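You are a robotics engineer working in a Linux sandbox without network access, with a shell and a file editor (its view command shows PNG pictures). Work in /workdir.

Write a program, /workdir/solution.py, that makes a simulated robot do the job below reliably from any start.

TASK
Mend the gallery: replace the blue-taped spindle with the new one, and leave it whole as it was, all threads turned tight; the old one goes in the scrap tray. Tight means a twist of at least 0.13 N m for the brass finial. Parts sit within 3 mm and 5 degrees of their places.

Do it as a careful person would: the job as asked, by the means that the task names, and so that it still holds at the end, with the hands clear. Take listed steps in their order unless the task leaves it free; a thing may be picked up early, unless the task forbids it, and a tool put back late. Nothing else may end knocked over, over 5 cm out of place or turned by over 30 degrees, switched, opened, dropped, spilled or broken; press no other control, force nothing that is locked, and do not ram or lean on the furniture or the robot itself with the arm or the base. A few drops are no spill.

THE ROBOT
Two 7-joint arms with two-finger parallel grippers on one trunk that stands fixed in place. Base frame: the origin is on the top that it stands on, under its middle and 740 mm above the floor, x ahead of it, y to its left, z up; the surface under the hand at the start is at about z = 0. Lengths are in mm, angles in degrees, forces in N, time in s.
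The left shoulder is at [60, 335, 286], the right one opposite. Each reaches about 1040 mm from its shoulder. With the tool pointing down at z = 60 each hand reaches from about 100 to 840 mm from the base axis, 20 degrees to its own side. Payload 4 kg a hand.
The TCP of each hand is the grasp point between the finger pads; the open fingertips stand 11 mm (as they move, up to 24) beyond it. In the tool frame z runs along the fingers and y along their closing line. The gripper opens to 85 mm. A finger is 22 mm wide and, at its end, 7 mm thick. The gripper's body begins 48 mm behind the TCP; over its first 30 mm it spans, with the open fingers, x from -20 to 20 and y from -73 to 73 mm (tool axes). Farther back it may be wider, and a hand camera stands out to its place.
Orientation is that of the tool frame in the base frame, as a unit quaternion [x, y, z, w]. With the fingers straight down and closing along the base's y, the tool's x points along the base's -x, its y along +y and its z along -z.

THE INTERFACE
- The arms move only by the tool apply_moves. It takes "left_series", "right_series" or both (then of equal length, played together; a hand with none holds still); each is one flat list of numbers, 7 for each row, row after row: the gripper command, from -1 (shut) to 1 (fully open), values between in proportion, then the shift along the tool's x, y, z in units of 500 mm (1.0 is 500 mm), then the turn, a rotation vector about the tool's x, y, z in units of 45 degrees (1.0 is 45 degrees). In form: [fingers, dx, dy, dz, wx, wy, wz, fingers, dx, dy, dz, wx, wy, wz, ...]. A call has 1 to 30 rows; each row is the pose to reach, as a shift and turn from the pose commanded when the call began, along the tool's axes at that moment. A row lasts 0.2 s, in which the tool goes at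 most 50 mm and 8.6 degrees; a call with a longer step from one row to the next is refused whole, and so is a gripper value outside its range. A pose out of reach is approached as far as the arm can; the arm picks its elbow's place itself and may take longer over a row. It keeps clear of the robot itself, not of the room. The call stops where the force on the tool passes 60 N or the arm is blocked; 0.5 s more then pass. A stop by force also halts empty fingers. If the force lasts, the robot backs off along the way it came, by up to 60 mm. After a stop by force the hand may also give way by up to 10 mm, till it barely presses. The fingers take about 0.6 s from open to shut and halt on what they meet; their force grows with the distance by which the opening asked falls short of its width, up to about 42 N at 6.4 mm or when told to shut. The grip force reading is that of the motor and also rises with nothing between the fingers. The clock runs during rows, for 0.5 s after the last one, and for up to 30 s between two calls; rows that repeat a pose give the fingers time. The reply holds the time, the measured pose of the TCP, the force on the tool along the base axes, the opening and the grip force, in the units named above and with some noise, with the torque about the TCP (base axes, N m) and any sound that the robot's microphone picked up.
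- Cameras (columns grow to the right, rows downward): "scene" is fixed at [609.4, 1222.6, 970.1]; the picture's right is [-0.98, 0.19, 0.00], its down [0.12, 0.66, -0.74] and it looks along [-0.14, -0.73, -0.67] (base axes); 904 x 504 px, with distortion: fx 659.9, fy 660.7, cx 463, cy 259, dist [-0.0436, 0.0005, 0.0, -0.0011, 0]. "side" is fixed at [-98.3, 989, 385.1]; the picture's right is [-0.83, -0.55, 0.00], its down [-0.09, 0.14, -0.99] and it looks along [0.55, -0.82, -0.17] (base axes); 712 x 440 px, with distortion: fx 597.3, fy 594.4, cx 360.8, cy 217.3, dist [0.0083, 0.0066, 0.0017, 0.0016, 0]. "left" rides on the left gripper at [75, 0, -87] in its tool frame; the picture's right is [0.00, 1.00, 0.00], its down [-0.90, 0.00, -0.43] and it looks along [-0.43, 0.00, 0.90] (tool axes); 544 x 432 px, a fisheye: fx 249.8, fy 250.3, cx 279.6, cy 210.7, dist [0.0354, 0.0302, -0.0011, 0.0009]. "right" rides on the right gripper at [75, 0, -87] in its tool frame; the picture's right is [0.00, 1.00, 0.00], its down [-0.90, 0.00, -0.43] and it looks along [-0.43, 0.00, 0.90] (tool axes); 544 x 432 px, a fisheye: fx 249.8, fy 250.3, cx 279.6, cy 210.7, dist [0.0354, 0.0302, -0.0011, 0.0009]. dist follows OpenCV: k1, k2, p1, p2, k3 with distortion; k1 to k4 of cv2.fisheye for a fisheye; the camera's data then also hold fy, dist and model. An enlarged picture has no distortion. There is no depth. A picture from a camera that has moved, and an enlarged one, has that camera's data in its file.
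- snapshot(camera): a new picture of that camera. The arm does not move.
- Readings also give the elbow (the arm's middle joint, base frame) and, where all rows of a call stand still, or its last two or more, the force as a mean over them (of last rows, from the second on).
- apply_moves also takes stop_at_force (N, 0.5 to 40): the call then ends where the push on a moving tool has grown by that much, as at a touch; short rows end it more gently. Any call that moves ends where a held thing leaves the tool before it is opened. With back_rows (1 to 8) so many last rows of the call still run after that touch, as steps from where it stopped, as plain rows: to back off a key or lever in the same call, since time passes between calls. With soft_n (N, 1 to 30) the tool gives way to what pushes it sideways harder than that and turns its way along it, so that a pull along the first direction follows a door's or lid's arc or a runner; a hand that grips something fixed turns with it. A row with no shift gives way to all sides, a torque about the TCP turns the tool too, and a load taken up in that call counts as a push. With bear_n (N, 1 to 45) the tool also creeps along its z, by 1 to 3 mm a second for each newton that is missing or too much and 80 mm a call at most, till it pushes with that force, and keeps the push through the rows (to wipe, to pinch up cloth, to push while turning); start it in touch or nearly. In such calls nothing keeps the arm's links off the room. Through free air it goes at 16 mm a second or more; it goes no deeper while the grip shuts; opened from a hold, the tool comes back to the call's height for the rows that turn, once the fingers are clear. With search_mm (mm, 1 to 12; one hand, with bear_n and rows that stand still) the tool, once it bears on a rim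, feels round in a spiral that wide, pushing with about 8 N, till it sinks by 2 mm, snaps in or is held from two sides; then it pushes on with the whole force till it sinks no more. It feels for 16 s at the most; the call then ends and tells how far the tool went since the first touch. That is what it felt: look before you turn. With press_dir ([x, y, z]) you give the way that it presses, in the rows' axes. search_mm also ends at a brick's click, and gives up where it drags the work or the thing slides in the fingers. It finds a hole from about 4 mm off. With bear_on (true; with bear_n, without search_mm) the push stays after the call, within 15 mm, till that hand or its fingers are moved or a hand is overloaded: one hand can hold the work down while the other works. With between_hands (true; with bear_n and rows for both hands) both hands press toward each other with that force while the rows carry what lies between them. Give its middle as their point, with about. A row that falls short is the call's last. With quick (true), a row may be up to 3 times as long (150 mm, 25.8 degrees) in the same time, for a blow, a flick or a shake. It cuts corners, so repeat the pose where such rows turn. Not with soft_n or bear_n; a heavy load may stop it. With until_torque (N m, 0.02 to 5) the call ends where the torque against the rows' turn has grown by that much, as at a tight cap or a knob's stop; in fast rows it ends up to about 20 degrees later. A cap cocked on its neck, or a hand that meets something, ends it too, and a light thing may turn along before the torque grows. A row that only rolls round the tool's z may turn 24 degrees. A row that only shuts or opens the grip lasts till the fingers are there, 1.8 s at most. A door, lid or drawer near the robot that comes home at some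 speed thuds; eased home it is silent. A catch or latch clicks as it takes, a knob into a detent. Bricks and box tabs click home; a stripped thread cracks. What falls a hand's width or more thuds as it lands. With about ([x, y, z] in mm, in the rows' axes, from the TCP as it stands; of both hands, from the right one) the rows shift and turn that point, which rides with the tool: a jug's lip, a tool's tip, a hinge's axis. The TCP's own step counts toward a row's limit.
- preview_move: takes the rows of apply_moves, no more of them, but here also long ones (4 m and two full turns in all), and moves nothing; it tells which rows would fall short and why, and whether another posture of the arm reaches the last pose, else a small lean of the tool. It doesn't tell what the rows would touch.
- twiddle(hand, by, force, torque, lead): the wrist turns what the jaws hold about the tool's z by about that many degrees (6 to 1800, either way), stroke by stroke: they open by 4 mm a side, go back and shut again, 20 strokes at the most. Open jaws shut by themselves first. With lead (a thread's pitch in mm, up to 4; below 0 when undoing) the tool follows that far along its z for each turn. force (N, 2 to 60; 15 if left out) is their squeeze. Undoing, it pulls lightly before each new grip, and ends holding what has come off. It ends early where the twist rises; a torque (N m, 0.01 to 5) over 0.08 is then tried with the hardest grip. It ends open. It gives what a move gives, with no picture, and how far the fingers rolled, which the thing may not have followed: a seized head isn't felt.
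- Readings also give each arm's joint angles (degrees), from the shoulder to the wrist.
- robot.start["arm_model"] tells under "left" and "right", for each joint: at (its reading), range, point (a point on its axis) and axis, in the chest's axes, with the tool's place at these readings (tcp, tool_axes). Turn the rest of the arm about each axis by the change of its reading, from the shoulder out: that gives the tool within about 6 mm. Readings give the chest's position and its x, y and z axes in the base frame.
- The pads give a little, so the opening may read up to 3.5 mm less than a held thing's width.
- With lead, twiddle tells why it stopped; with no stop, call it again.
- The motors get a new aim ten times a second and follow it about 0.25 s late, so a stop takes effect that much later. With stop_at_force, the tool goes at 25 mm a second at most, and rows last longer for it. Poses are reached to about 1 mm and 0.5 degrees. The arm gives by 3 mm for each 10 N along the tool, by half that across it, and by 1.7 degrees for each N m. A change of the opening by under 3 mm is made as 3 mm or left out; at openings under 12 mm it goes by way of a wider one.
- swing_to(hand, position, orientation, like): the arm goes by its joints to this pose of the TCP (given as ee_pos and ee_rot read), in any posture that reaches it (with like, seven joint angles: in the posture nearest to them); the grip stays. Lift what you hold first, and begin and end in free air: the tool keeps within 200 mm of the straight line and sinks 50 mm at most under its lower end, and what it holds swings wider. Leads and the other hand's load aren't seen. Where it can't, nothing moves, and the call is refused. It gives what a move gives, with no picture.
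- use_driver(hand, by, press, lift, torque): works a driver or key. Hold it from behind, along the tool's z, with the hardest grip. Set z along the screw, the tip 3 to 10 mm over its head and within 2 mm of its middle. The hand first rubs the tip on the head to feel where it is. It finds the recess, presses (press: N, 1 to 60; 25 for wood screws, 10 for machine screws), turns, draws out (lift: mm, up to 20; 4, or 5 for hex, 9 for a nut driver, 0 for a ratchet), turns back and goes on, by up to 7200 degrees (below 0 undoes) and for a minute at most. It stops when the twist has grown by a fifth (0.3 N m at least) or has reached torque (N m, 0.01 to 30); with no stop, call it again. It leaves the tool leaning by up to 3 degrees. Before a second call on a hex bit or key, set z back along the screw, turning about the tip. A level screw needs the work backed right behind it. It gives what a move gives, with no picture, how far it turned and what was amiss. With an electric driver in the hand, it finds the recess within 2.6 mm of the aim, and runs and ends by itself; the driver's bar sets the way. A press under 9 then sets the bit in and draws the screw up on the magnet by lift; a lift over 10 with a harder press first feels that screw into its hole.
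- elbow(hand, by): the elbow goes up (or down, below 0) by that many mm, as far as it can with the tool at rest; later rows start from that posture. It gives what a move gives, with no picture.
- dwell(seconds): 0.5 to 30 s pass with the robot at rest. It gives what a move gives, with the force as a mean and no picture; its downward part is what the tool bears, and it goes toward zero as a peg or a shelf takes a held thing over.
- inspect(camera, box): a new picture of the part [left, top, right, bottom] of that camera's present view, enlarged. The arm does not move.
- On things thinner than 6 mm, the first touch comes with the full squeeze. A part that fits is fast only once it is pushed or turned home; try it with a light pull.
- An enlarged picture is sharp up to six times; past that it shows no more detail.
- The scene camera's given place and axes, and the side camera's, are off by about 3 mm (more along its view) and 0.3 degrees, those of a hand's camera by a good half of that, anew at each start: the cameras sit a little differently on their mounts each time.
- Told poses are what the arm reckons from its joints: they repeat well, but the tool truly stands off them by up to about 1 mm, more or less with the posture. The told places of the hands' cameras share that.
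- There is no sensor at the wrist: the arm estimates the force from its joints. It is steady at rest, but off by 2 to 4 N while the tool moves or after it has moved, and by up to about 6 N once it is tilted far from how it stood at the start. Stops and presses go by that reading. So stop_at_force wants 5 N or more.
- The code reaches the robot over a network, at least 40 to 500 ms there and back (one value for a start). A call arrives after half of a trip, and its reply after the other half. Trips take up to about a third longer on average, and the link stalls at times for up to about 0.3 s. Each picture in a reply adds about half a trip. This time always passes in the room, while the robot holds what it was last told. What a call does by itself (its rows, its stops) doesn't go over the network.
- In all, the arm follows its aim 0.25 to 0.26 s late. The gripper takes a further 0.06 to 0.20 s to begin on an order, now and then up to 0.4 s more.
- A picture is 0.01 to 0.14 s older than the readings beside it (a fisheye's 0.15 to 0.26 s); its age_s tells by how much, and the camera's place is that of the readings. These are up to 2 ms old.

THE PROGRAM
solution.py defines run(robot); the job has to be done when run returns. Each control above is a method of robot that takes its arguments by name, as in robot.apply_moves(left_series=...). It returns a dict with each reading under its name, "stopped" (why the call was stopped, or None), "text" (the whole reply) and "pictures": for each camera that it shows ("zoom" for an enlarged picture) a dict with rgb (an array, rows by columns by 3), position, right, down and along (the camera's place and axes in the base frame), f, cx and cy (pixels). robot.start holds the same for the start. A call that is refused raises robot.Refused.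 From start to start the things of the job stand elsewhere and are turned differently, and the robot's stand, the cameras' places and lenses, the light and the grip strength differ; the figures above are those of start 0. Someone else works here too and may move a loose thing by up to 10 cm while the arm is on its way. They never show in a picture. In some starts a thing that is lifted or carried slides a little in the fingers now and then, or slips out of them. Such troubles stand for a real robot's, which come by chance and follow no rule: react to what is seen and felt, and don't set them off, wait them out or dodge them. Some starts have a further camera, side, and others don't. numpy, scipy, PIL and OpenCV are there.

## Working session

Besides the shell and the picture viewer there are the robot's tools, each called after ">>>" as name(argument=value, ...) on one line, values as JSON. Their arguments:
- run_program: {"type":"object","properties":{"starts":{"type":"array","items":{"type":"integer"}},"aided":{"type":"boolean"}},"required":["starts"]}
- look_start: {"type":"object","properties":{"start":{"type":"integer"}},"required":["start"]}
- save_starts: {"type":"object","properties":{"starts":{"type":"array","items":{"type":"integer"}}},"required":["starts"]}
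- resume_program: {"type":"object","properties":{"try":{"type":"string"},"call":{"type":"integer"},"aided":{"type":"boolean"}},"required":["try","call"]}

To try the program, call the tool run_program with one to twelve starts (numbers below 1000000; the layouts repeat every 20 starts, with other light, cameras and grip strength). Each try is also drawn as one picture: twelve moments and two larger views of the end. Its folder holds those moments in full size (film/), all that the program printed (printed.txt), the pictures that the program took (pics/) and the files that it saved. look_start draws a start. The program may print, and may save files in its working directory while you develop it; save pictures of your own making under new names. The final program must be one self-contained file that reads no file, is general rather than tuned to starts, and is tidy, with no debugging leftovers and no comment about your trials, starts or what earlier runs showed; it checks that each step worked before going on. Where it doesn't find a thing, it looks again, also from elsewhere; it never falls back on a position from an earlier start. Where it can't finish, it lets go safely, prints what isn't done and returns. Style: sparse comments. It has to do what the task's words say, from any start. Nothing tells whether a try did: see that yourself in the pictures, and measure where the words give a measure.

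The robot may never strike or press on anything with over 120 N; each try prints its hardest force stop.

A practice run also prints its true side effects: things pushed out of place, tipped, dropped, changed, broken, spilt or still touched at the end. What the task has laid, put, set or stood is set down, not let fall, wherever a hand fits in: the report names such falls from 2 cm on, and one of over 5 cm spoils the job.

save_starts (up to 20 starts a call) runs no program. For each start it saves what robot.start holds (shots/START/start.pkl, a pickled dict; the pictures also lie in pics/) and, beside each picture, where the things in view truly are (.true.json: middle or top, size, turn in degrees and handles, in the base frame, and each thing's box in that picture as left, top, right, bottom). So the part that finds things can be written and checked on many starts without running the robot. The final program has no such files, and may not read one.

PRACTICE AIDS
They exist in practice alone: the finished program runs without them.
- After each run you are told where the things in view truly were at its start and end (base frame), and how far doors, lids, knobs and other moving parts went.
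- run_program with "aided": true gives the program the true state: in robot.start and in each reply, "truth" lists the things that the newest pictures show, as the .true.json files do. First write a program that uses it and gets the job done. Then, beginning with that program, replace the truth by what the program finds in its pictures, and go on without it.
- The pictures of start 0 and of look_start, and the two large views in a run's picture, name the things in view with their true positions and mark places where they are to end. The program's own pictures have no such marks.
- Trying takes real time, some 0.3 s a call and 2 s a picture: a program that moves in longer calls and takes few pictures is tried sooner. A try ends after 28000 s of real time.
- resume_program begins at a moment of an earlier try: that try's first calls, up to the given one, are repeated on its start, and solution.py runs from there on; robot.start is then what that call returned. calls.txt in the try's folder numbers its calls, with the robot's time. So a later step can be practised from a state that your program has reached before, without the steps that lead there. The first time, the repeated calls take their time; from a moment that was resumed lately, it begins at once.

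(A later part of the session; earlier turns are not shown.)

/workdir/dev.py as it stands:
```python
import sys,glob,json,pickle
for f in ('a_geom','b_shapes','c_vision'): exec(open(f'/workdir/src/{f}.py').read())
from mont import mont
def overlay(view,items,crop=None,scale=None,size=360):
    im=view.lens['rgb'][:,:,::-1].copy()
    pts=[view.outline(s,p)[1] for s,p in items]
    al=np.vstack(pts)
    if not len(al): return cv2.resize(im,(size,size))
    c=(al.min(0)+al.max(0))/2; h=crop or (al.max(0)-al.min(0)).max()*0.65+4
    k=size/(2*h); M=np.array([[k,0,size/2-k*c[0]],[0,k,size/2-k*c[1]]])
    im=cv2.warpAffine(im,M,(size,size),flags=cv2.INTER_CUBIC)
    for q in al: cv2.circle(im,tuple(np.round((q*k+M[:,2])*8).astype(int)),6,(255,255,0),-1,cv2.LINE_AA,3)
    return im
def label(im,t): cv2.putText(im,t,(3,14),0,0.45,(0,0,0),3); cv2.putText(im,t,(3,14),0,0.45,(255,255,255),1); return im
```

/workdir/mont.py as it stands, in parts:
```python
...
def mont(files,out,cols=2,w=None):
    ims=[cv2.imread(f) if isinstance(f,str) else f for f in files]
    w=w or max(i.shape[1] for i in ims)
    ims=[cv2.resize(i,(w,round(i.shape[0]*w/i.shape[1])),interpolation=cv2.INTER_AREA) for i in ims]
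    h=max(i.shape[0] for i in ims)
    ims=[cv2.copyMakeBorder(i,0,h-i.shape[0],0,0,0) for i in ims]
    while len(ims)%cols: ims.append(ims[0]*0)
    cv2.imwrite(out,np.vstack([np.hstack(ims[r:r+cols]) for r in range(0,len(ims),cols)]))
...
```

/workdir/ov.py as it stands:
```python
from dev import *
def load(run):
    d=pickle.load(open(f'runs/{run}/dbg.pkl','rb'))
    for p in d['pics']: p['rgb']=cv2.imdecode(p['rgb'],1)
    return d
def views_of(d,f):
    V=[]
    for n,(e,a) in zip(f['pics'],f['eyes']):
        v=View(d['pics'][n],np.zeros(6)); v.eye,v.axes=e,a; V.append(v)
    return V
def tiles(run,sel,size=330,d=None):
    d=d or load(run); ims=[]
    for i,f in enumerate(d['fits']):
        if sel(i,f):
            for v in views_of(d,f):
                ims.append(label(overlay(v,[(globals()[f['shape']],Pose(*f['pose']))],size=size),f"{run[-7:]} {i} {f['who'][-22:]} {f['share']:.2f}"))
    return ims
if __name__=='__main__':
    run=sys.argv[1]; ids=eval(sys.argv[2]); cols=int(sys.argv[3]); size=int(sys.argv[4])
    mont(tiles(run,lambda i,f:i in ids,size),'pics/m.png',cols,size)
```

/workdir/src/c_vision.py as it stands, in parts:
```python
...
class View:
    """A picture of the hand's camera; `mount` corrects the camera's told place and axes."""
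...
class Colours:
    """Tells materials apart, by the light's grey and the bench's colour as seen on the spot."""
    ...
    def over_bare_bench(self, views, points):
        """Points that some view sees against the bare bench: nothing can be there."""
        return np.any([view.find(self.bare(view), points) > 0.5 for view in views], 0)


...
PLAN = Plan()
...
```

>>> run_program(starts=[21,23,25,27,29], aided=true)

```text
start 21: the program ran to its end; ended at 1641 s after 663 calls; force stops 0; side effects: none; picture: runs/021_start21/film.png
truly, at the start (base frame, mm): spindle middle [416.0, 290.0, 76.0], turned -180.0 degrees; spindle middle [372.0, 290.0, 76.0], turned -180.0 degrees; spindle middle [483.0, 214.0, 67.0], turned -159.0 degrees; spindle middle [284.0, 290.0, 76.0], turned -180.0 degrees; top rail middle [350.0, 290.0, 128.0], turned 180.0 degrees; brass finial middle [462.0, 290.0, 155.0], turned -180.0 degrees; brass finial middle [238.0, 290.0, 155.0], turned -180.0 degrees; blue-taped spindle middle [328.0, 290.0, 76.0], turned -180.0 degrees; scrap tray top [666.0, 295.0, 4.0], turned 177.0 degrees; broad diamond middle [375.0, -22.0, 10.0], turned -86.0 degrees; broad diamond middle [470.0, 25.0, 10.0], turned -83.0 degrees; broad diamond middle [280.0, 25.0, 10.0], turned -96.0 degrees; broad diamond middle [470.0, -70.0, 10.0], turned -99.0 degrees; broad diamond middle [280.0, -70.0, 10.0], turned -82.0 degrees; parquetry leaflet middle [639.0, -90.0, 133.0], turned -90.0 degrees; spindle block middle [483.0, 214.0, 11.0], turned -159.0 degrees
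truly, at the end (base frame, mm): spindle middle [416.0, 290.0, 76.0], turned -180.0 degrees; spindle middle [372.0, 290.0, 76.0], turned -180.0 degrees; spindle middle [328.0, 290.0, 76.0], turned -162.0 degrees; spindle middle [284.0, 290.0, 76.0], turned -179.0 degrees; top rail middle [351.0, 290.0, 128.0], turned 180.0 degrees; brass finial middle [462.0, 289.0, 155.0], turned 178.0 degrees; brass finial middle [238.0, 291.0, 155.0], turned 106.0 degrees; blue-taped spindle middle [664.0, 295.0, 12.0], turned -2.0 degrees; scrap tray top [666.0, 295.0, 4.0], turned 177.0 degrees; gallery base middle [350.0, 290.0, 77.0], turned 180.0 degrees; spindle block middle [483.0, 214.0, 11.0], turned -159.0 degrees; ten-sided frame middle [335.0, -250.0, 12.0], turned -90.0 degrees; slim diamond middle [375.0, -478.0, 10.0], turned -86.0 degrees; slim diamond middle [470.0, -430.0, 10.0], turned -99.0 degrees; scrap tray middle [666.0, 295.0, 18.0], turned 177.0 degrees
FAILED bring rail | the rail does not go onto its studs | t 596.1 #224
FAILED park rail | there is no free place on the bench for the rail | t 606.9 #231
FAILED bring rail | the rail does not go onto its studs | t 627.2 #245
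FAILED park rail | there is no free place on the bench for the rail | t 637.5 #252
FAILED bring rail | the rail does not go onto its studs | t 659.5 #267
FAILED see_rail_home rail | the rail is not where it should be | t 688.0 #281
FAILED bring rail | the rail does not go onto its studs | t 749.0 #312
FAILED see_rail_home rail | the rail is not where it should be | t 776.6 #326
FAILED bring rail | the rail does not go onto its studs | t 831.8 #354
FAILED see_rail_home rail | the rail is not where it should be | t 859.6 #368
FAILED bring near finial | the near finial is not between the fingers | t 1219.6 #503
FAILED measure_on_post near finial | the near finial is not where it should be | t 1230.8 #509
FAILED bring near finial | the near finial is not where it should be | t 1320.9 #549
FAILED measure_on_post near finial | the near finial is not where it should be | t 1340.1 #557
FAILED bring near finial | the near finial is not where it should be | t 1430.3 #597
FAILED measure_on_post near finial | the near finial is not where it should be | t 1449.0 #605

start 23: the program ran to its end; ended at 1066 s after 423 calls; force stops 0; side effects: none; picture: runs/021_start23/film.png
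truly, at the start (base frame, mm): spindle middle [416.0, 290.0, 76.0], turned -180.0 degrees; spindle middle [372.0, 290.0, 76.0], turned -180.0 degrees; spindle middle [566.0, 259.0, 67.0], turned -160.0 degrees; spindle middle [284.0, 290.0, 76.0], turned -180.0 degrees; top rail middle [350.0, 290.0, 128.0], turned 180.0 degrees; brass finial middle [462.0, 290.0, 155.0], turned -180.0 degrees; brass finial middle [238.0, 290.0, 155.0], turned -180.0 degrees; blue-taped spindle middle [328.0, 290.0, 76.0], turned -180.0 degrees; scrap tray top [687.0, 262.0, 4.0], turned -180.0 degrees; broad diamond middle [470.0, 25.0, 10.0], turned -83.0 degrees; gallery base middle [350.0, 290.0, 77.0], turned -180.0 degrees; broad diamond middle [375.0, -22.0, 10.0], turned -86.0 degrees; parquetry leaflet middle [639.0, -90.0, 133.0], turned -90.0 degrees; broad diamond middle [470.0, -70.0, 10.0], turned -99.0 degrees; broad diamond middle [280.0, 25.0, 10.0], turned -96.0 degrees; spindle block middle [566.0, 259.0, 11.0], turned -160.0 degrees
truly, at the end (base frame, mm): spindle middle [417.0, 289.0, 76.0], turned 179.0 degrees; spindle middle [372.0, 290.0, 76.0], turned 180.0 degrees; spindle middle [329.0, 291.0, 76.0], turned -165.0 degrees; spindle middle [285.0, 290.0, 76.0], turned 180.0 degrees; top rail middle [351.0, 290.0, 128.0], turned 179.0 degrees; brass finial middle [463.0, 289.0, 155.0], turned -165.0 degrees; brass finial middle [239.0, 291.0, 155.0], turned -172.0 degrees; blue-taped spindle middle [674.0, 260.0, 12.0], turned 0.0 degrees; scrap tray top [687.0, 262.0, 4.0], turned -180.0 degrees; gallery base middle [351.0, 290.0, 77.0], turned 180.0 degrees; spindle block middle [566.0, 259.0, 11.0], turned -160.0 degrees; ten-sided frame middle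 [335.0, -250.0, 12.0], turned -90.0 degrees; slim diamond middle [375.0, -478.0, 10.0], turned -86.0 degrees; slim diamond middle [470.0, -430.0, 10.0], turned -99.0 degrees
FAILED bring old spindle | the scrap tray has moved | t 455.7 #163
FAILED bring old spindle | the scrap tray has moved | t 472.9 #169
FAILED bring old spindle | the scrap tray has moved | t 490.3 #175
FAILED bring rail | the rail does not go onto its studs | t 624.0 #260
FAILED see_rail_home rail | the rail is not where it should be | t 649.0 #274

start 25: the program ran to its end; ended at 1153 s after 450 calls; force stops 0; side effects: none; picture: runs/021_start25/film.png
truly, at the start (base frame, mm): spindle middle [366.0, 290.0, 76.0], turned -180.0 degrees; spindle middle [322.0, 290.0, 76.0], turned -180.0 degrees; spindle middle [511.0, 226.0, 67.0], turned 168.0 degrees; spindle middle [234.0, 290.0, 76.0], turned -180.0 degrees; top rail middle [300.0, 290.0, 128.0], turned 180.0 degrees; brass finial middle [412.0, 290.0, 155.0], turned -180.0 degrees; brass finial middle [188.0, 290.0, 155.0], turned -180.0 degrees; blue-taped spindle middle [278.0, 290.0, 76.0], turned -180.0 degrees; scrap tray top [621.0, 266.0, 4.0], turned -178.0 degrees; broad diamond middle [420.0, 25.0, 10.0], turned -83.0 degrees; broad diamond middle [325.0, -22.0, 10.0], turned -86.0 degrees; broad diamond middle [420.0, -70.0, 10.0], turned -99.0 degrees; broad diamond middle [230.0, 25.0, 10.0], turned -96.0 degrees; parquetry leaflet middle [589.0, -90.0, 133.0], turned -90.0 degrees; broad diamond middle [230.0, -70.0, 10.0], turned -82.0 degrees; spindle block middle [511.0, 226.0, 11.0], turned 168.0 degrees
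truly, at the end (base frame, mm): spindle middle [366.0, 290.0, 76.0], turned 180.0 degrees; spindle middle [322.0, 290.0, 76.0], turned 180.0 degrees; spindle middle [279.0, 290.0, 76.0], turned 167.0 degrees; spindle middle [235.0, 291.0, 76.0], turned -179.0 degrees; top rail middle [301.0, 290.0, 128.0], turned 179.0 degrees; brass finial middle [413.0, 289.0, 155.0], turned 151.0 degrees; brass finial middle [189.0, 291.0, 155.0], turned -133.0 degrees; blue-taped spindle middle [619.0, 265.0, 12.0], turned 2.0 degrees; scrap tray top [622.0, 266.0, 4.0], turned -178.0 degrees; gallery base middle [301.0, 290.0, 77.0], turned 180.0 degrees; spindle block middle [511.0, 226.0, 11.0], turned 168.0 degrees; ten-sided frame middle [285.0, -250.0, 12.0], turned -90.0 degrees; scrap tray middle [622.0, 266.0, 18.0], turned -178.0 degrees; slim diamond middle [420.0, -430.0, 10.0], turned -99.0 degrees; slim diamond middle [325.0, -478.0, 10.0], turned -86.0 degrees
FAILED unscrew near finial | a pose is out of reach | t 324.5 #100
FAILED bring near finial | a pose is out of reach | t 390.4 #122
FAILED see_stud_bare near finial | the stud is not where it should be | t 406.6 #128
FAILED bring rail | the rail does not go onto its studs | t 614.5 #240
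FAILED see_rail_home rail | the rail is not where it should be | t 646.2 #258
FAILED bring rail | the rail does not go onto its studs | t 699.9 #288
FAILED see_rail_home rail | the rail is not where it should be | t 725.1 #302

start 27: the program ran to its end; ended at 930 s after 369 calls; force stops 0; side effects: none; picture: runs/021_start27/film.png
truly, at the start (base frame, mm): spindle middle [366.0, 390.0, 76.0], turned -180.0 degrees; spindle middle [322.0, 390.0, 76.0], turned -180.0 degrees; spindle middle [438.0, 305.0, 67.0], turned -180.0 degrees; spindle middle [234.0, 390.0, 76.0], turned -180.0 degrees; top rail middle [300.0, 390.0, 128.0], turned 180.0 degrees; brass finial middle [412.0, 390.0, 155.0], turned -180.0 degrees; brass finial middle [188.0, 390.0, 155.0], turned -180.0 degrees; blue-taped spindle middle [278.0, 390.0, 76.0], turned -180.0 degrees; scrap tray top [627.0, 374.0, 4.0], turned -176.0 degrees; broad diamond middle [325.0, 78.0, 10.0], turned -86.0 degrees; broad diamond middle [420.0, 30.0, 10.0], turned -99.0 degrees; broad diamond middle [420.0, 125.0, 10.0], turned -83.0 degrees; parquetry leaflet middle [589.0, 10.0, 133.0], turned -90.0 degrees; gallery base middle [300.0, 390.0, 77.0], turned -180.0 degrees; broad diamond middle [230.0, 30.0, 10.0], turned -82.0 degrees; broad diamond middle [230.0, 125.0, 10.0], turned -96.0 degrees
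truly, at the end (base frame, mm): spindle middle [367.0, 389.0, 76.0], turned 179.0 degrees; spindle middle [322.0, 390.0, 76.0], turned 179.0 degrees; spindle middle [279.0, 390.0, 76.0], turned -180.0 degrees; spindle middle [235.0, 391.0, 76.0], turned 180.0 degrees; top rail middle [301.0, 390.0, 128.0], turned 179.0 degrees; brass finial middle [413.0, 389.0, 155.0], turned 146.0 degrees; brass finial middle [189.0, 391.0, 155.0], turned 106.0 degrees; blue-taped spindle middle [627.0, 373.0, 12.0], turned 4.0 degrees; scrap tray top [627.0, 374.0, 4.0], turned -176.0 degrees; gallery base middle [301.0, 390.0, 77.0], turned 180.0 degrees; spindle block middle [438.0, 305.0, 11.0], turned -180.0 degrees; broad diamond middle [420.0, 125.0, 10.0], turned -83.0 degrees; slim diamond middle [325.0, -378.0, 10.0], turned -86.0 degrees; slim diamond middle [420.0, -330.0, 10.0], turned -99.0 degrees; scrap tray middle [627.0, 374.0, 18.0], turned -176.0 degrees; slim diamond middle [420.0, -425.0, 10.0], turned -83.0 degrees
FAILED bring far finial | the far finial slipped out of the fingers | t 183.8 #66

start 29: the program ran to its end; ended at 245 s after 93 calls; force stops 0; side effects: none; picture: runs/021_start29/film.png
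truly, at the start (base frame, mm): spindle middle [366.0, 340.0, 76.0], turned -180.0 degrees; spindle middle [322.0, 340.0, 76.0], turned -180.0 degrees; spindle middle [401.0, 253.0, 67.0], turned 152.0 degrees; spindle middle [234.0, 340.0, 76.0], turned -180.0 degrees; top rail middle [300.0, 340.0, 128.0], turned 180.0 degrees; brass finial middle [412.0, 340.0, 155.0], turned -180.0 degrees; brass finial middle [188.0, 340.0, 155.0], turned -180.0 degrees; blue-taped spindle middle [278.0, 340.0, 76.0], turned -180.0 degrees; scrap tray top [626.0, 312.0, 4.0], turned -178.0 degrees; broad diamond middle [325.0, 28.0, 10.0], turned -86.0 degrees; broad diamond middle [420.0, -20.0, 10.0], turned -99.0 degrees; parquetry leaflet middle [589.0, -40.0, 133.0], turned -90.0 degrees; broad diamond middle [420.0, 75.0, 10.0], turned -83.0 degrees; gallery base middle [300.0, 340.0, 77.0], turned -180.0 degrees; broad diamond middle [230.0, -20.0, 10.0], turned -82.0 degrees; broad diamond middle [230.0, 75.0, 10.0], turned -96.0 degrees
truly, at the end (base frame, mm): spindle middle [366.0, 339.0, 76.0], turned -180.0 degrees; spindle middle [322.0, 339.0, 76.0], turned -180.0 degrees; spindle middle [401.0, 253.0, 67.0], turned 152.0 degrees; spindle middle [234.0, 339.0, 76.0], turned 180.0 degrees; top rail middle [300.0, 339.0, 128.0], turned 180.0 degrees; brass finial middle [314.0, 238.0, 20.0], turned 44.0 degrees; brass finial middle [188.0, 339.0, 155.0], turned -180.0 degrees; blue-taped spindle middle [278.0, 339.0, 76.0], turned -180.0 degrees; scrap tray top [626.0, 312.0, 4.0], turned -178.0 degrees; gallery base middle [300.0, 339.0, 77.0], turned -180.0 degrees; spindle block middle [401.0, 253.0, 11.0], turned 152.0 degrees; scrap tray middle [626.0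, 312.0, 18.0], turned -178.0 degrees; slim diamond middle [420.0, -380.0, 10.0], turned -99.0 degrees; ten-sided frame middle [285.0, -200.0, 12.0], turned -90.0 degrees; slim diamond middle [325.0, -428.0, 10.0], turned -86.0 degrees; broad diamond middle [420.0, 75.0, 10.0], turned -83.0 degrees
FAILED unscrew near finial | a pose is out of reach | t 215.7 #79
FAILED unscrew near finial | stopped in row 4 (left hand): the arm was blocked (arm near the robot's body); the commanded pose is now the measured one | t 220.1 #82
FAILED unscrew near finial | a pose is out of reach | t 236.8 #89
FAILED unscrew near finial | stopped in row 4 (left hand): the arm was blocked (arm near the robot's body); the commanded pose is now the measured one | t 241.2 #92
Stopped: stopped in row 4 (left hand): the arm was blocked (arm near the robot's body); the commanded pose is now the measured one. Not done: unscrew the near finial, take off the near finial, take off the rail, scrap the old spindle, fit the new spindle, put the rail back, put on the far finial, tighten the far finial, put on the near finial, tighten the near finial
```

```bash
cd /workdir && cat > lg.sh <<'E'
#!/bin/sh
# lg.sh run from to [width]
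awk -v a=$2 -v b=$3 '/^#/{n=substr($1,2)+0} n>=a&&n<=b' runs/$1/dbg.txt | sed -E 's/ +/ /g; s/\[ /[/g; s/ \]/]/g; s/(PIC [0-9]+ [a-z]+ [^ ]+).*/\1/' | cut -c1-${4:-210}
E
chmod +x lg.sh; ./lg.sh 021_start29 74 92 260; echo; ./lg.sh 021_start25 96 122 200 | grep -v FIT
```

```text
#74 PIC 19 inspect unscrew/measure_on_post
#75 208.2 unscrew/measure_on_post [187.2 341.1 216.7] e [-0.2 0.9 -0.3] yaw 89.8 [0.2 0.1] F [-1.5, 0.7, -1.2] Mz -0.11 w 85.0 0.0 j [-5 -20 0 140 0 61 -84] 
#76 PIC 20 inspect unscrew/measure_on_post
 FIT 40 unscrew/measure_on_post FINIAL [187.4 339.19 135.17] d [0.03 -0.98 0.17] rot [0. 0. 0.] share 0.96
 FIT 41 unscrew/measure_on_post FINIAL [187.4 339.19 135.17] d [0.04 -0.98 -2.83] rot [0. 0. 0.] share 0.96
 FIT 42 unscrew/measure_on_post FINIAL [186.7 343.07 141.86] d [-0.66 2.9 0.86] rot [0. 0. 0.] share 0.27
#77 213.2 unscrew/turn_finial/reach_in [188. 340.5 217.] e [0. 0. 0.] yaw -59.5 [-1.1 -1.6] F [-1.4, 0.5, -0.6] Mz -0.17 w 37.8 0.0 j [46 -26 33 140 13 64 37] left hand out of reach, approached as far as the arm can: row 19 (row 19: the arm would meet the robo
#78 214.6 back_off/grip [187.9 340.5 216.9] e [-0.1 0. -0.1] yaw -59.5 [-1.1 -1.6] F [-1.4, 0.5, -0.5] Mz -0.17 w 49.9 0.0 j [46 -26 33 140 13 64 37] 
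#79 215.7 back_off [187.9 340.5 216.9] e [-0.1 0. -0.1] yaw -59.5 [-1.1 -1.6] F [-1.4, 0.4, -0.6] Mz -0.18 w 49.9 0.1 j [46 -26 33 140 13 64 37] 
FAILED unscrew near finial | a pose is out of reach | t 215.7 #79
#80 218.2 unscrew/measure_on_post [187.2 339.7 216.6] e [0. 0. 0.] yaw -74.9 [-1. -0.2] F [-1.5, 0.3, -0.6] Mz -0.09 w 85.0 0.0 j [18 -21 15 140 6 62 68] stopped in row 4 (left hand): the arm was blocked (arm near the robot's body); the commanded pose is now t
#81 219.1 back_off/grip [187.2 339.8 216.6] e [0. 0.1 0.] yaw -74.9 [-1. -0.2] F [-1.5, 0.2, -0.5] Mz -0.07 w 85.0 0.2 j [18 -21 15 140 6 62 68] 
#82 220.1 back_off [187.2 339.8 216.6] e [0. 0.1 0.] yaw -74.9 [-1. -0.2] F [-1.3, 0.3, -0.6] Mz -0.08 w 85.0 0.1 j [18 -21 15 140 6 62 68] 
FAILED unscrew near finial | stopped in row 4 (left hand): the arm was blocked (arm near the robot's body); the commanded pose is now the measured one | t 220.1 #82
#83 222.1 unscrew/measure_on_post [187.3 340.5 217.2] e [-0.1 0.3 0.2] yaw -89.9 [-0. 0.2] F [-2.0, -0.5, 0.5] Mz -0.24 w 85.0 0.0 j [5 -21 6 140 3 61 90] 
#84 PIC 21 inspect unscrew/measure_on_post
#85 229.2 unscrew/measure_on_post [187.3 340.6 217.2] e [-0.1 0.4 0.2] yaw 90.2 [0.2 -0.1] F [-0.8, 0.5, 0.7] Mz -0.11 w 85.0 0.1 j [-4 -21 1 140 0 61 -85] 
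#86 PIC 22 inspect unscrew/measure_on_post
 FIT 43 unscrew/measure_on_post FINIAL [187.09 339.14 135.41] d [-0.28 -1.03 0.41] rot [0. 0. 0.] share 0.76
 FIT 44 unscrew/measure_on_post FINIAL [187.18 339.17 135.4] d [-0.18 -1. -2.6] rot [0. 0. 0.] share 0.70
 FIT 45 unscrew/measure_on_post FINIAL [186.62 343.07 142.01] d [-0.74 2.9 1.01] rot [0. 0. 0.] share 0.29
#87 234.3 unscrew/turn_finial/reach_in [187.8 340. 217.] e [0. 0. 0.] yaw -58.8 [-1.1 -1.3] F [-1.0, 1.2, -1.4] Mz -0.15 w 38.2 0.0 j [46 -26 32 140 13 64 36] left hand out of reach, approached as far as the arm can: row 19 (row 19: the arm would meet the robo
#88 235.8 back_off/grip [187.8 340. 217.] e [0. 0. 0.] yaw -58.8 [-1.1 -1.3] F [-1.0, 1.3, -1.3] Mz -0.16 w 50.3 0.2 j [46 -26 32 140 13 64 36] 
#89 236.8 back_off [187.8 340. 217.] e [0. 0. 0.] yaw -58.8 [-1.1 -1.3] F [-0.9, 1.2, -1.3] Mz -0.15 w 50.3 0.2 j [46 -26 32 140 13 64 36] 
FAILED unscrew near finial | a pose is out of reach | t 236.8 #89
#90 239.3 unscrew/measure_on_post [187.8 339.4 217.3] e [0. 0. 0.] yaw -72.2 [-1. -0.6] F [-0.4, -0.2, -0.9] Mz -0.18 w 85.0 0.1 j [19 -21 16 140 6 62 65] stopped in row 4 (left hand): the arm was blocked (arm near the robot's body); the commanded pose is now 
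#91 240.2 back_off/grip [187.8 339.5 217.2] e [0. 0.1 -0.1] yaw -72.2 [-1. -0.6] F [-0.5, -0.3, -0.7] Mz -0.18 w 85.0 0.2 j [19 -21 16 140 6 62 65] 
#92 241.2 back_off [187.8 339.5 217.2] e [0. 0.1 -0.1] yaw -72.2 [-1. -0.6] F [-0.6, -0.2, -0.8] Mz -0.18 w 85.0 0.0 j [19 -21 16 140 6 62 65] 
FAILED unscrew near finial | stopped in row 4 (left hand): the arm was blocked (arm near the robot's body); the commanded pose is now the measured one | t 241.2 #92

#96 315.3 unscrew/measure_on_post [187.5 289. 216.7] e [-0.2 -0.9 -0.3] yaw 90.0 [0. 0.2] F [-1.7, 0.9, -1.5] Mz -0.08 w 85.2 0.0 j [-90 -50 -38 138 -28 85 -24] 
#97 PIC 21 inspect unscrew/measure_on_post
#98 322.4 unscrew/measure_on_post [187.7 289.7 215.9] e [0. 0. 0.] yaw -82.9 [0. -0.2] F [-1.4, 0.2, -3.0] Mz -0.15 w 85.2 0.1 j [-66 -36 -40 138 -23 72 122] left hand out of reach, approached as far 
#99 323.4 back_off/grip [187.7 289.7 215.8] e [0. 0. -0.1] yaw -82.8 [0. -0.2] F [-1.5, 0.1, -2.9] Mz -0.15 w 85.2 0.2 j [-66 -36 -40 138 -23 72 122] 
#100 324.5 back_off [187.7 289.7 215.9] e [0. 0. 0.] yaw -82.8 [0. -0.2] F [-1.6, 0.0, -3.1] Mz -0.15 w 85.2 0.0 j [-66 -36 -40 138 -23 72 122] 
FAILED unscrew near finial | a pose is out of reach | t 324.5 #100
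#101 327.3 straighten/swing [187.7 289.4 350.1] e [0. -0.3 0.1] yaw -82.8 [0. -0.2] F [-0.9, -0.2, -1.1] Mz -0.18 w 85.2 0.1 j [-83 -44 -28 116 -20 104 140] 
#102 SWING 335.2 [-11.9, 2.7, -11.3, 94.8, 0.5, 82.7, 0.8] None
#103 338.3 unscrew/measure_on_post [188.4 288.6 216.5] e [0.7 -1.3 -0.5] yaw -89.7 [0.2 0.] F [-0.8, 0.2, -2.2] Mz -0.02 w 85.2 0.0 j [3 -19 -9 139 -3 60 79] 
#104 PIC 22 inspect unscrew/measure_on_post
#105 345.1 unscrew/measure_on_post [188.3 289. 217.] e [0.6 -0.9 0.] yaw 90.2 [-0. 0.2] F [-1.2, -0.5, -1.2] Mz -0.03 w 85.2 0.1 j [-23 -22 -25 138 -10 62 -86] 
#106 PIC 23 inspect unscrew/measure_on_post
#107 351.4 unscrew/turn_finial/reach_in [187.9 288.3 216.8] e [0.6 -1.1 -0.2] yaw -104.7 [0.3 -0.2] F [-2.1, 0.1, -2.7] Mz -0.07 w 38.4 0.1 j [36 -20 12 140 5 60 78] 
#108 353.7 unscrew/turn_finial/reach_in/feel [187.9 288.3 185.5] e [0.6 -1.1 -0.5] yaw -104.5 [0.1 -0.2] F [-2.0, -0.3, -1.7] Mz 0.02 w 38.4 0.0 j [36 -16 13 144 5 51 79] 
#109 354.8 unscrew/turn_finial/reach_in/settle [188. 288.3 185.8] e [0.7 -1.1 -0.2] yaw -104.5 [0.3 -0.2] F [-1.8, -0.2, -1.7] Mz 0.02 w 38.4 0.1 j [36 -16 13 144 5 51 79] 
#110 356.3 unscrew/turn_finial/reach_in/settle [187.9 288.8 185.7] e [0.6 -0.6 -0.3] yaw -105.0 [-0.1 0.1] F [-1.4, 0.7, -2.2] Mz -0.01 w 38.4 0.0 j [36 -16 13 144 5 52 79] 
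#111 357.8 unscrew/turn_finial/reach_in/settle [187.2 289.4 185.8] e [-0.1 0. -0.2] yaw -105.0 [-0.1 0.1] F [-2.2, 0.2, -0.8] Mz 0.01 w 38.4 0.1 j [36 -16 13 144 5 52 79] 
#112 362.5 unscrew/turn_finial/stroke [187.5 288.4 185.6] e [0.2 -1. -0.7] yaw 103.9 [0.1 -0.1] F [-1.2, 0.2, -1.7] Mz -0.13 w 26.0 37.9 j [-75 -38 -46 143 -28 68 -56] 
#113 370.2 unscrew/turn_finial/stroke [187.5 288.4 186.1] e [0.2 -1. -0.2] yaw 104.2 [0.1 0.1] F [-0.6, 0.5, -0.2] Mz -0.09 w 26.0 22.5 j [-82 -43 -45 143 -30 73 -48] 
#114 371.4 unscrew/leave_finial/grip [187.4 288.4 186.1] e [0.1 -1. -0.2] yaw 104.0 [0.1 0.1] F [-0.7, 0.0, -0.5] Mz -0.09 w 38.0 0.0 j [-82 -43 -45 143 -30 73 -48] 
#115 372.9 unscrew/leave_finial [187.1 289. 226.1] e [-0.2 -0.4 -0.2] yaw 104.1 [0.2 0.3] F [-2.4, -0.6, -2.4] Mz -0.09 w 38.0 0.1 j [-79 -44 -38 137 -26 81 -51] 
#116 376.6 lift_finial/reserve_spot [330.4 189.4 259.7] e [0.7 -0.5 -0.3] yaw 0.1 [0.1 -0.2] F [-0.9, 1.2, -0.8] Mz -0.1 w 85.2 0.1 j [-86 -17 -94 112 -18 68 -1] 
#117 PIC 24 snapshot lift_finial/reserve_spot
#118 381.3 lift_finial/measure_on_post [187.7 288.9 217.] e [-0. -1. 0.] yaw 90.2 [0.2 0.1] F [-0.5, 1.4, -1.3] Mz -0.01 w 85.2 0.1 j [-97 -55 -35 138 -28 90 -16] 
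#119 PIC 25 inspect lift_finial/measure_on_post
#120 388.4 lift_finial/measure_on_post [188. 289.4 216.4] e [0. 0. 0.] yaw -84.6 [0. -0.] F [-1.4, -0.8, -2.2] Mz -0.1 w 85.2 0.1 j [-74 -40 -41 138 -25 76 132] left hand out of reach, approached as f
#121 389.3 back_off/grip [187.9 289.2 216.3] e [-0.1 -0.2 -0.1] yaw -84.5 [0. -0.] F [-1.5, -0.6, -1.5] Mz -0.1 w 85.2 0.0 j [-74 -40 -41 138 -25 76 131] 
#122 390.4 back_off [187.9 289.2 216.3] e [-0.1 -0.2 -0.1] yaw -84.5 [0. -0.] F [-1.4, -0.5, -1.5] Mz -0.1 w 85.2 0.0 j [-74 -40 -40 138 -25 76 131] 
FAILED bring near finial | a pose is out of reach | t 390.4 #122
```

```bash
cd /workdir && ./lg.sh 021_start23 228 260 190 | grep -v PIC; grep -h "PIC.*\(take\|fit_rail\)" runs/021_start23/dbg.txt | grep -o "^#[0-9]*\|('top rail'[^)]*)" | tr '\n' ' ' | cut -c1-1500
```

```text
#228 570.8 see_fitted [329.2 289.1 173.3] e [-0.1 -0. 0.3] yaw 90.5 [0. -0.2] F [0.0, 1.3, 2.3] Mz 0.18 w 85.2 0.1 j [20 6 13 128 -2 45 -96] 
 FIT 101 see_fitted SPINDLE [329.95 289.77 22.97] d [0.62 0.62 -0.03] rot [-0.52 -0.17 -0.] share 0.93
#230 574.5 measure_posts [359.5 289.8 224.9] e [0.2 0.4 -0.1] yaw 0.3 [0. -0.1] F [-0.3, 0.0, -0.1] Mz 0.02 w 85.2 0.0 j [15 5 8 118 -1 57 -7] 
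 FIT 102 measure_posts POST [238.79 288.44 121.] d [-0.54 -0. 0.] rot [0. 0. 0.] share 0.76
 FIT 103 measure_posts POST [463.4 290.46 121.] d [0.07 0.26 0.] rot [0. 0. 0.] share 0.90
#233 578.2 search_bench [352.8 129.8 260.1] e [0.4 0.1 0.1] yaw 89.8 [0.2 -0.2] F [0.3, 1.3, -0.7] Mz 0.23 w 85.2 0.1 j [36 9 2 106 0 65 -124] 
#235 583.7 search_bench [352.3 129.7 260.6] e [-0.1 0. 0.6] yaw -90.0 [0.1 -0.1] F [1.3, 0.8, 0.2] Mz 0.06 w 85.2 0.0 j [17 10 -20 105 4 65 51] 
#237 586.0 search_bench [349.5 127.9 215.4] e [-0.5 -0.1 0.4] yaw -89.8 [0.1 -0.1] F [0.7, 2.5, 0.0] Mz 0.15 w 85.2 0.1 j [21 13 -17 110 5 57 50] 
#239 591.4 search_bench [349.9 128.4 215.4] e [-0.1 0.4 0.4] yaw 90.0 [-0.1 -0.2] F [0.8, 2.3, -0.5] Mz 0.05 w 85.2 0.1 j [43 12 11 111 -3 57 -121] 
 FIT 104 search_bench RAIL [351.96 128.92 0.] d [1.96 0.92 0.] rot [0. 0. -0.02] share 0.94
#242 PREVIEW every row is in reach
#243 595.8 pick_up/reach_in [363.7 128.5 215.1] e [-0. -0.4 0.1] yaw -0.2 [-11.8 0.1] F [0.7, 1.1, -0.4] Mz 0.02 w 46.4 0.0 j [25 21 -4 100 -4 70 -28] 
#245 606.6 pick_up/reach_in/feel [363.6 129. 25.1] e [-0.1 0.1 0.3] yaw -0.1 [-12. 0.1] F [2.4, 2.4, 1.5] Mz 0.27 w 46.4 0.1 j [26 41 -3 112 -6 38 -24] 
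#246 607.7 pick_up/reach_in/settle [363.7 129. 25.3] e [-0. 0.1 0.5] yaw -0.1 [-11.8 0.1] F [2.3, 2.4, 1.5] Mz 0.27 w 46.4 0.0 j [26 40 -3 112 -6 38 -24] 
#247 608.9 pick_up/take/grip [363.9 128.9 25.6] e [0.2 -0. 0.8] yaw -0.1 [-11.8 0.] F [3.3, 1.4, 2.1] Mz 0.22 w 30.0 34.0 j [26 40 -3 112 -6 38 -24] 
 FIT 105 pick_up/take RAIL_FRONT [352.28 129.05 0.] d [0.32 0.13 0.] rot [0. 0. 0.09] share 0.70
#249 611.6 fit_rail [363.2 199.9 194.3] e [-0.6 0.5 -0.3] yaw 0.1 [-11.8 -0.] F [2.7, 1.6, 0.4] Mz 0.0 w 30.0 33.5 j [19 19 -1 107 -4 65 -18] 
 FIT 106 fit_rail/check_load RAIL_FRONT [351.77 199.88 169.43] d [0.19 -0.13 0.73] rot [-0.02 0.61 -0.02] share 0.97
 FIT 107 fit_rail/check_load RAIL_FRONT [351.76 199.88 169.5] d [1.51 -0.12 0.16] rot [-0.01 -2.35 -0.02] share 0.97
 FIT 108 fit_rail/check_load RAIL_FRONT [351.78 199.88 169.36] d [-1.15 -0.14 1.24] rot [-0.02 3.57 -0.02] share 0.97
 FIT 109 fit_rail/check_load RAIL_FRONT [351.75 199.89 169.6] d [3.21 -0.12 -0.7] rot [-0.01 -6.28 -0.03] share 0.98
 FIT 110 fit_rail/check_load RAIL_FRONT [351.79 199.87 169.28] d [-3. -0.14 1.81] rot [-0.03 7.52 -0.02] share 0.97
 MOVED 0.71 slant -11.3 hold [-6. 0. 26.7]
#251 613.5 fit_rail [362.2 289.7 193.9] e [-0.4 0.2 -0.1] yaw 0.2 [-11.4 0.1] F [1.4, 0.2, -0.5] Mz 0.17 w 30.0 34.1 j [8 16 3 112 -2 64 -5] 
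 FIT 111 fit_rail/check_load RAIL_HOLE [350.97 289.27 168.94] d [-0. -0.45 0.] rot [0. 0. 0.] share 1.00
 MOVED 0.89 slant -11.3 hold [-6. 0.5 26.7]
#253 614.9 fit_rail/settle [362.9 290.2 172.8] e [0.3 0.2 -0.2] yaw 0.1 [-11.3 -0.2] F [1.4, 1.6, 0.3] Mz 0.28 w 30.0 33.5 j [8 18 3 114 -2 60 -4] 
#254 616.4 fit_rail/settle [362.5 289.6 173.] e [-0.1 -0.4 0.] yaw 0.5 [-11.3 -0.] F [2.2, 2.5, 0.0] Mz 0.13 w 30.0 33.6 j [8 18 3 114 -2 60 -5] 
#255 617.8 fit_rail/settle [363. 290.1 172.7] e [0.4 0.1 -0.3] yaw 0.2 [-11.3 -0.] F [2.1, 3.4, -0.1] Mz 0.2 w 30.0 33.7 j [8 18 3 114 -2 60 -4] 
#256 619.3 fit_rail/settle [362.1 289.7 173.] e [-0.5 -0.3 0.] yaw 0.3 [-11.1 -0.] F [1.5, 2.0, 1.0] Mz 0.14 w 30.0 33.9 j [8 18 3 114 -2 59 -5] 
#257 620.5 fit_rail/feel [362.1 289.9 163.3] e [-0.5 -0.1 0.3] yaw 0.3 [-11.1 -0.] F [1.9, 2.5, 2.2] Mz 0.15 w 30.0 33.6 j [8 19 3 115 -2 58 -4] 
 FIT 112 fit_rail/check_load RAIL_HOLE [350.78 289.71 138.32] d [-0.23 0.31 0.05] rot [0. 0. 0.] share 1.00
 MOVED 0.86 slant -11.3 hold [-6.3 0.1 26.7]
#259 622.8 fit_rail [362.3 290.2 189.] e [-0.3 0.2 0.] yaw 0.3 [-11.1 -0.] F [0.8, 3.1, -1.2] Mz 0.15 w 30.0 33.9 j [8 16 3 112 -2 62 -5] 
#260 624.0 back_off [362.1 289.7 217.] e [-0.5 -0.3 0.1] yaw 0.3 [-11.1 -0.] F [0.6, 2.0, 0.2] Mz -0.11 w 30.0 33.9 j [8 14 3 110 -2 68 -5] 
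FAILED bring rail | the rail does not go onto its studs | t 624.0 #260
#63 ('top rail', [350.0, 290.0, 128.0], -180.0, 0) #120 ('top rail', [350.0, 290.0, 128.0], -180.0, 0) #199 ('top rail', [351.0, 130.0, 7.0], -180.0, 0) #248 ('top rail', [351.0, 129.0, 7.0], 180.0, 0) #250 ('top rail', [351.0, 200.0, 176.0], -180.0, 0) #252 ('top rail', [350.0, 289.0, 175.0], -180.0, 1) #258 ('top rail', [350.0, 290.0, 145.0], -180.0, 1) #293 ('top rail', [372.0, 89.0, 7.0], -180.0, 0) #295 ('top rail', [350.0, 200.0, 176.0], -179.0, 0) #297 ('top rail', [349.0, 290.0, 176.0], -180.0, 0) #301 ('top rail', [350.0, 289.0, 145.0], -180.0, 0) #332 ('top rail', [351.0, 290.0, 128.0], -180.0, 0) #383 ('top rail', [351.0, 290.0, 128.0], 179.0, 0) 
```

```bash
cd /workdir && grep -h "MOVED\|FAILED\|fit_rail/feel\|PREVIEW" runs/021_start21/dbg.txt | cut -c1-120 | sed 's/  */ /g' | sed -n 3,34p; ./lg.sh 021_start21 490 549 170 | grep -v "PIC\|settle\|#5[12]\|#49[0-7]" | awk '!/FIT.*search_bench/ || $NF>0.72'; grep "^#\(497\|506\|508\|52.\|54.\) PIC" runs/021_start21/dbg.txt | grep -o "^#[0-9]*\|('brass fin', \[[^)]*)" | tr '\n' ' '; grep -h "TRAY" runs/021_start2[357]/dbg.txt | cut -c1-150
```

```text
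 MOVED 0.38 slant 0.2 hold [-8.5 -0.1 22.9]
 MOVED 0.27 slant 0.5 hold [-0.3 1. 98.5]
#206 PREVIEW every row is in reach
 MOVED 0.62 slant -11.3 hold [-5.5 0.4 27.4]
 MOVED 0.80 slant -11.3 hold [-5.4 0.8 27.4]
#221 591.9 fit_rail/feel [360.7 290.6 163.9] e [-0.1 -0.2 0.1] yaw 0.2 [-11.3 0.1] F [-1.1, 1.0, 1.2] Mz 0.13 w 29.9 
 MOVED 0.84 slant -11.3 hold [-5.7 0.5 27.4]
FAILED bring rail | the rail does not go onto its studs | t 596.1 #224
FAILED park rail | there is no free place on the bench for the rail | t 606.9 #231
 MOVED 0.65 slant -11.3 hold [-5.7 0.6 26.9]
 MOVED 0.13 slant -11.3 hold [-5.7 0.6 26.9]
#242 622.9 fit_rail/feel [360.6 290.4 163.1] e [-0.4 -0.2 -0.2] yaw 0.6 [-11.5 0.3] F [1.2, 0.8, 0.1] Mz 0.08 w 29.9 4
 MOVED 0.91 slant -11.3 hold [-5.7 0.2 26.9]
FAILED bring rail | the rail does not go onto its studs | t 627.2 #245
FAILED park rail | there is no free place on the bench for the rail | t 637.5 #252
 MOVED 0.40 slant -11.3 hold [-5.7 0.2 26.9]
 MOVED 1.19 slant -11.3 hold [-5.8 0.8 26.9]
#264 655.3 fit_rail/feel [361. 290.8 163.3] e [-0. 0.1 0. ] yaw 0.3 [-11.2 0.1] F [0.0, 0.9, 1.4] Mz 0.19 w 29.9 4
 MOVED 1.18 slant -11.3 hold [-5.6 0.2 26.9]
FAILED bring rail | the rail does not go onto its studs | t 659.5 #267
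 MOVED 0.99 slant -11.4 hold [-5.9 0.5 27.4]
FAILED see_rail_home rail | the rail is not where it should be | t 688.0 #281
#294 PREVIEW every row is in reach
 MOVED 1.12 slant 0.0 hold [-8.1 0.5 23.5]
 MOVED 1.51 slant 0.0 hold [-8.8 0.3 23.5]
#309 744.7 fit_rail/feel [359.2 290. 161.8] e [ 0.4 -0.3 0.3] yaw 0.3 [0. 0.] F [2.3, 1.6, 1.4] Mz 0.05 w 29.9 42.2 j 
 MOVED 0.59 slant 0.0 hold [-8.6 0.5 23.5]
FAILED bring rail | the rail does not go onto its studs | t 749.0 #312
 MOVED 1.00 slant 0.2 hold [-8.2 0.9 24. ]
FAILED see_rail_home rail | the rail is not where it should be | t 776.6 #326
#339 PREVIEW every row is in reach
 MOVED 1.01 slant 0.3 hold [-7.5 0.4 23.6]
#499 1212.6 pick_up/reach_in/feel [313.8 191.1 32.2] e [-0.2 0.1 -0.7] yaw -89.9 [-0. 8.2] F [1.0, 0.4, 1.3] Mz 0.23 w 38.4 0.1 j [41 32 7 132 8 21 48] 
#501 1215.1 pick_up/take/grip [313.8 191.1 32.1] e [-0.2 0.1 -0.8] yaw -89.9 [-0. 8.1] F [1.0, 0.4, 1.2] Mz 0.23 w 0.0 30.8 j [41 32 7 132 8 21 48] 
#502 1216.5 back_off/grip [313.8 191.1 32.] e [-0.2 0.1 -0.9] yaw -89.9 [-0. 8.1] F [0.9, 0.4, 1.2] Mz 0.23 w 12.1 0.0 j [41 32 7 132 8 21 48] 
#503 1219.6 back_off [313.7 190.8 214.8] e [-0.3 -0.2 -0.5] yaw -89.9 [0.2 8.1] F [0.8, 1.6, 0.9] Mz 0.09 w 12.1 0.0 j [40 8 5 118 7 60 51] 
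FAILED bring near finial | the near finial is not between the fingers | t 1219.6 #503
#504 1221.7 measure_on_post [237.6 288.8 216.1] e [-0.4 -0.3 -0.9] yaw -90.0 [0.2 0.] F [2.4, 1.5, 1.5] Mz 0.23 w 85.2 0.0 j [33 -12 17 135 4 57 70] 
#506 1227.6 measure_on_post [238.5 289. 216.5] e [0.5 -0.1 -0.5] yaw 90.2 [0.1 -0.1] F [0.9, -0.2, 1.9] Mz 0.15 w 85.2 0.2 j [0 -11 -10 134 -2 57 -99] 
 FIT 301 measure_on_post FINIAL [231.86 286.76 133.65] d [-6.16 -2.34 -1.35] rot [0. 0. 0.] share 0.09
 FIT 302 measure_on_post FINIAL [238.04 285.29 139.11] d [0.02 -3.81 1.11] rot [0. 0. 0.] share 0.09
 FIT 303 measure_on_post FINIAL [232.81 284.87 140.05] d [-5.21 -4.23 -0.95] rot [0. 0. 0.] share 0.10
#508 1229.5 back_off/grip [238.4 288.9 216.5] e [0.4 -0.2 -0.5] yaw 90.1 [0.1 -0.1] F [0.9, -0.3, 1.8] Mz 0.15 w 85.2 0.2 j [0 -11 -10 134 -2 57 -98] 
#509 1230.8 back_off [238.4 288.9 216.5] e [0.4 -0.2 -0.5] yaw 90.1 [0.1 -0.1] F [0.8, -0.3, 1.9] Mz 0.15 w 85.2 0.0 j [0 -11 -10 134 -2 57 -98] 
FAILED measure_on_post near finial | the near finial is not where it should be | t 1230.8 #509
#530 1278.3 search_bench [520.1 299.8 214.6] e [0.1 -0.2 -0.4] yaw -90.2 [0.1 0.2] F [0.8, 0.1, 1.7] Mz 0.25 w 85.2 0.0 j [11 25 11 92 -5 63 91] 
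#532 1284.2 search_bench [520. 299.2 215.] e [0. -0.8 0.] yaw 90.0 [0.2 0.1] F [1.4, 0.1, 0.9] Mz 0.11 w 85.2 0.1 j [39 32 55 93 -28 69 -68] 
#534 1287.8 search_bench [550.3 251.5 259.5] e [-0. -0.2 -0.5] yaw 90.0 [0.2 0.2] F [1.3, 3.4, 1.5] Mz 0.12 w 85.2 0.1 j [41 35 56 80 -28 79 -75] 
#536 1293.8 search_bench [550.1 251.6 259.9] e [-0.2 -0.1 -0.1] yaw -90.0 [0.3 0.2] F [0.8, 0.8, 2.4] Mz 0.19 w 85.2 0.0 j [17 28 13 80 -6 73 86] 
#538 1296.5 search_bench [411.7 351.8 214.7] e [-0.3 -0.2 -0.3] yaw -90.0 [0.2 0.1] F [1.2, 1.1, -0.2] Mz 0.21 w 85.2 0.1 j [8 12 14 112 -3 56 98] 
#540 1302.5 search_bench [412. 351.6 215.1] e [0. -0.4 0.1] yaw 90.0 [0.2 0.3] F [0.9, 1.0, 1.3] Mz 0.18 w 85.2 0.0 j [34 15 47 112 -12 58 -72] 
#542 1307.9 lift_finial/reserve_spot [380.6 189.7 259.2] e [-0.3 -0.6 -0.8] yaw 0.3 [0.1 0.5] F [1.8, 0.4, 0.1] Mz 0.17 w 85.2 0.1 j [45 9 25 107 -4 65 -19] 
#544 1311.9 lift_finial/measure_on_post [238.5 289.3 216.1] e [0.5 0.2 -0.9] yaw 89.7 [0.1 -0.1] F [1.5, 1.5, 0.4] Mz 0.13 w 85.2 0.0 j [43 -13 24 135 6 57 -112] 
#546 1317.9 lift_finial/measure_on_post [238.1 289.2 215.8] e [0.1 0.1 -1.2] yaw -90.2 [-0.1 0.1] F [0.7, 0.0, 0.8] Mz 0.2 w 85.2 0.1 j [97 -31 54 136 27 66 32] 
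 FIT 356 lift_finial/measure_on_post FINIAL [232.17 286.96 134.48] d [-5.85 -2.14 -0.52] rot [0. 0. 0.] share 0.10
 FIT 357 lift_finial/measure_on_post FINIAL [232.55 284.34 137.59] d [-5.47 -4.76 -0.41] rot [0. 0. 0.] share 0.11
 FIT 358 lift_finial/measure_on_post FINIAL [232.97 285.13 139.84] d [-5.05 -3.97 -1.16] rot [0. 0. 0.] share 0.11
#548 1319.7 back_off/grip [238.1 289.2 215.9] e [0.1 0.1 -1.1] yaw -90.2 [0.1 0.1] F [0.7, 0.1, 0.8] Mz 0.2 w 85.2 0.1 j [97 -31 54 136 27 66 32] 
#549 1320.9 back_off [238.1 289.2 215.9] e [0.1 0.1 -1.1] yaw -90.2 [0.1 0.1] F [0.7, 0.0, 0.8] Mz 0.2 w 85.2 0.1 j [97 -31 54 136 27 66 32] 
FAILED bring near finial | the near finial is not where it should be | t 1320.9 #549
#521 ('brass fin', [462.0, 289.0, 155.0], 178.0, 0) ('brass fin', [277.0, 121.0, 20.0], 59.0, 0) #523 ('brass fin', [462.0, 289.0, 155.0], 178.0, 0) ('brass fin', [277.0, 121.0, 20.0], 59.0, 0) #525 ('brass fin', [462.0, 289.0, 155.0], 178.0, 0) ('brass fin', [277.0, 121.0, 20.0], 59.0, 0) #527 ('brass fin', [462.0, 289.0, 155.0], 178.0, 0) ('brass fin', [277.0, 121.0, 20.0], 59.0, 0) #529 ('brass fin', [462.0, 289.0, 155.0], 178.0, 0) ('brass fin', [277.0, 121.0, 20.0], 59.0, 0) #541 ('brass fin', [462.0, 289.0, 155.0], 178.0, 0) ('brass fin', [277.0, 121.0, 20.0], 59.0, 0) #543 ('brass fin', [462.0, 289.0, 155.0], 178.0, 0) ('brass fin', [277.0, 121.0, 20.0], 59.0, 0) #545 ('brass fin', [462.0, 289.0, 155.0], 178.0, 0) ('brass fin', [277.0, 121.0, 20.0], 59.0, 0) #547 ('brass fin', [462.0, 289.0, 155.0], 178.0, 0) ('brass fin', [277.0, 121.0, 20.0], 59.0, 0)   FIT 69 scrap/find_tray/tray_in TRAY [693.32 259.9    0.  ] d [ 6.32 -2.1   0.  ] rot [0.   0.   0.26] share 0.56
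  FIT 70 scrap/find_tray/tray_in TRAY [693.41 259.55   0.  ] d [ 5.41 -1.45  0.  ] rot [0.   0.   0.16] share 0.59
  FIT 71 scrap/find_tray/tray_in TRAY [674.73 263.98   0.  ] d [-12.27   2.98   0.  ] rot [0.   0.   0.01] share 0.52
  FIT 72 scrap/find_tray/tray_in TRAY [674.36 259.69   0.  ] d [-12.64  -3.31   0.  ] rot [0.   0.   0.14] share 0.56
  FIT 73 see_scrapped/find_tray/tray_in TRAY [687.35 259.77   0.  ] d [ 0.35 -1.23  0.  ] rot [0.   0.   0.23] share 0.51
  FIT 71 scrap/find_tray/tray_in TRAY [618.41 264.5    0.  ] d [-3.08 -2.19  0.  ] rot [ 0.    0.   -0.59] share 0.58
  FIT 72 see_scrapped/find_tray/tray_in TRAY [620.94 264.72   0.  ] d [ 0.22 -1.84  0.  ] rot [0.  0.  0.4] share 0.40
  FIT 68 scrap/find_tray/tray_in TRAY [624.54 372.45   0.  ] d [-3.64 -2.45  0.  ] rot [ 0.    0.   -0.89] share 0.56
  FIT 69 see_scrapped/find_tray/tray_in TRAY [628.  372.3   0. ] d [ 1.38 -2.54  0.  ] rot [ 0.    0.   -0.71] share 0.45
```

```bash
cd /workdir && cat > t4.py <<'E'
from ov import *
ims=[]
d=load('021_start21')
C=Colours(View(d['pics'][0],np.zeros(6))); C.bench=d['bench']
P=[p for p in d['pics'] if p['who'].startswith('park/reserve')][:3]
V=[View(p,d['mount']) for p in P]
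for p in P: ims.append(p['rgb'][:,:,::-1].copy())
b=C.over_bare_bench(V,PLAN.points).astype(np.uint8)*255
ims.append(cv2.cvtColor(b[:250,50:300],8))
d=load('021_start23')
ims+=tiles('021_start23',lambda i,f:f['shape']=='TRAY',d=d)[:2]
ims+=[p['rgb'][:,:,::-1].copy() for p in d['pics'] if p['who'] in('scrap','scrap/find_tray')][:2]
mont(ims,'pics/m.png',4,330)
E
python3 t4.py
```

```text
(no output)
```

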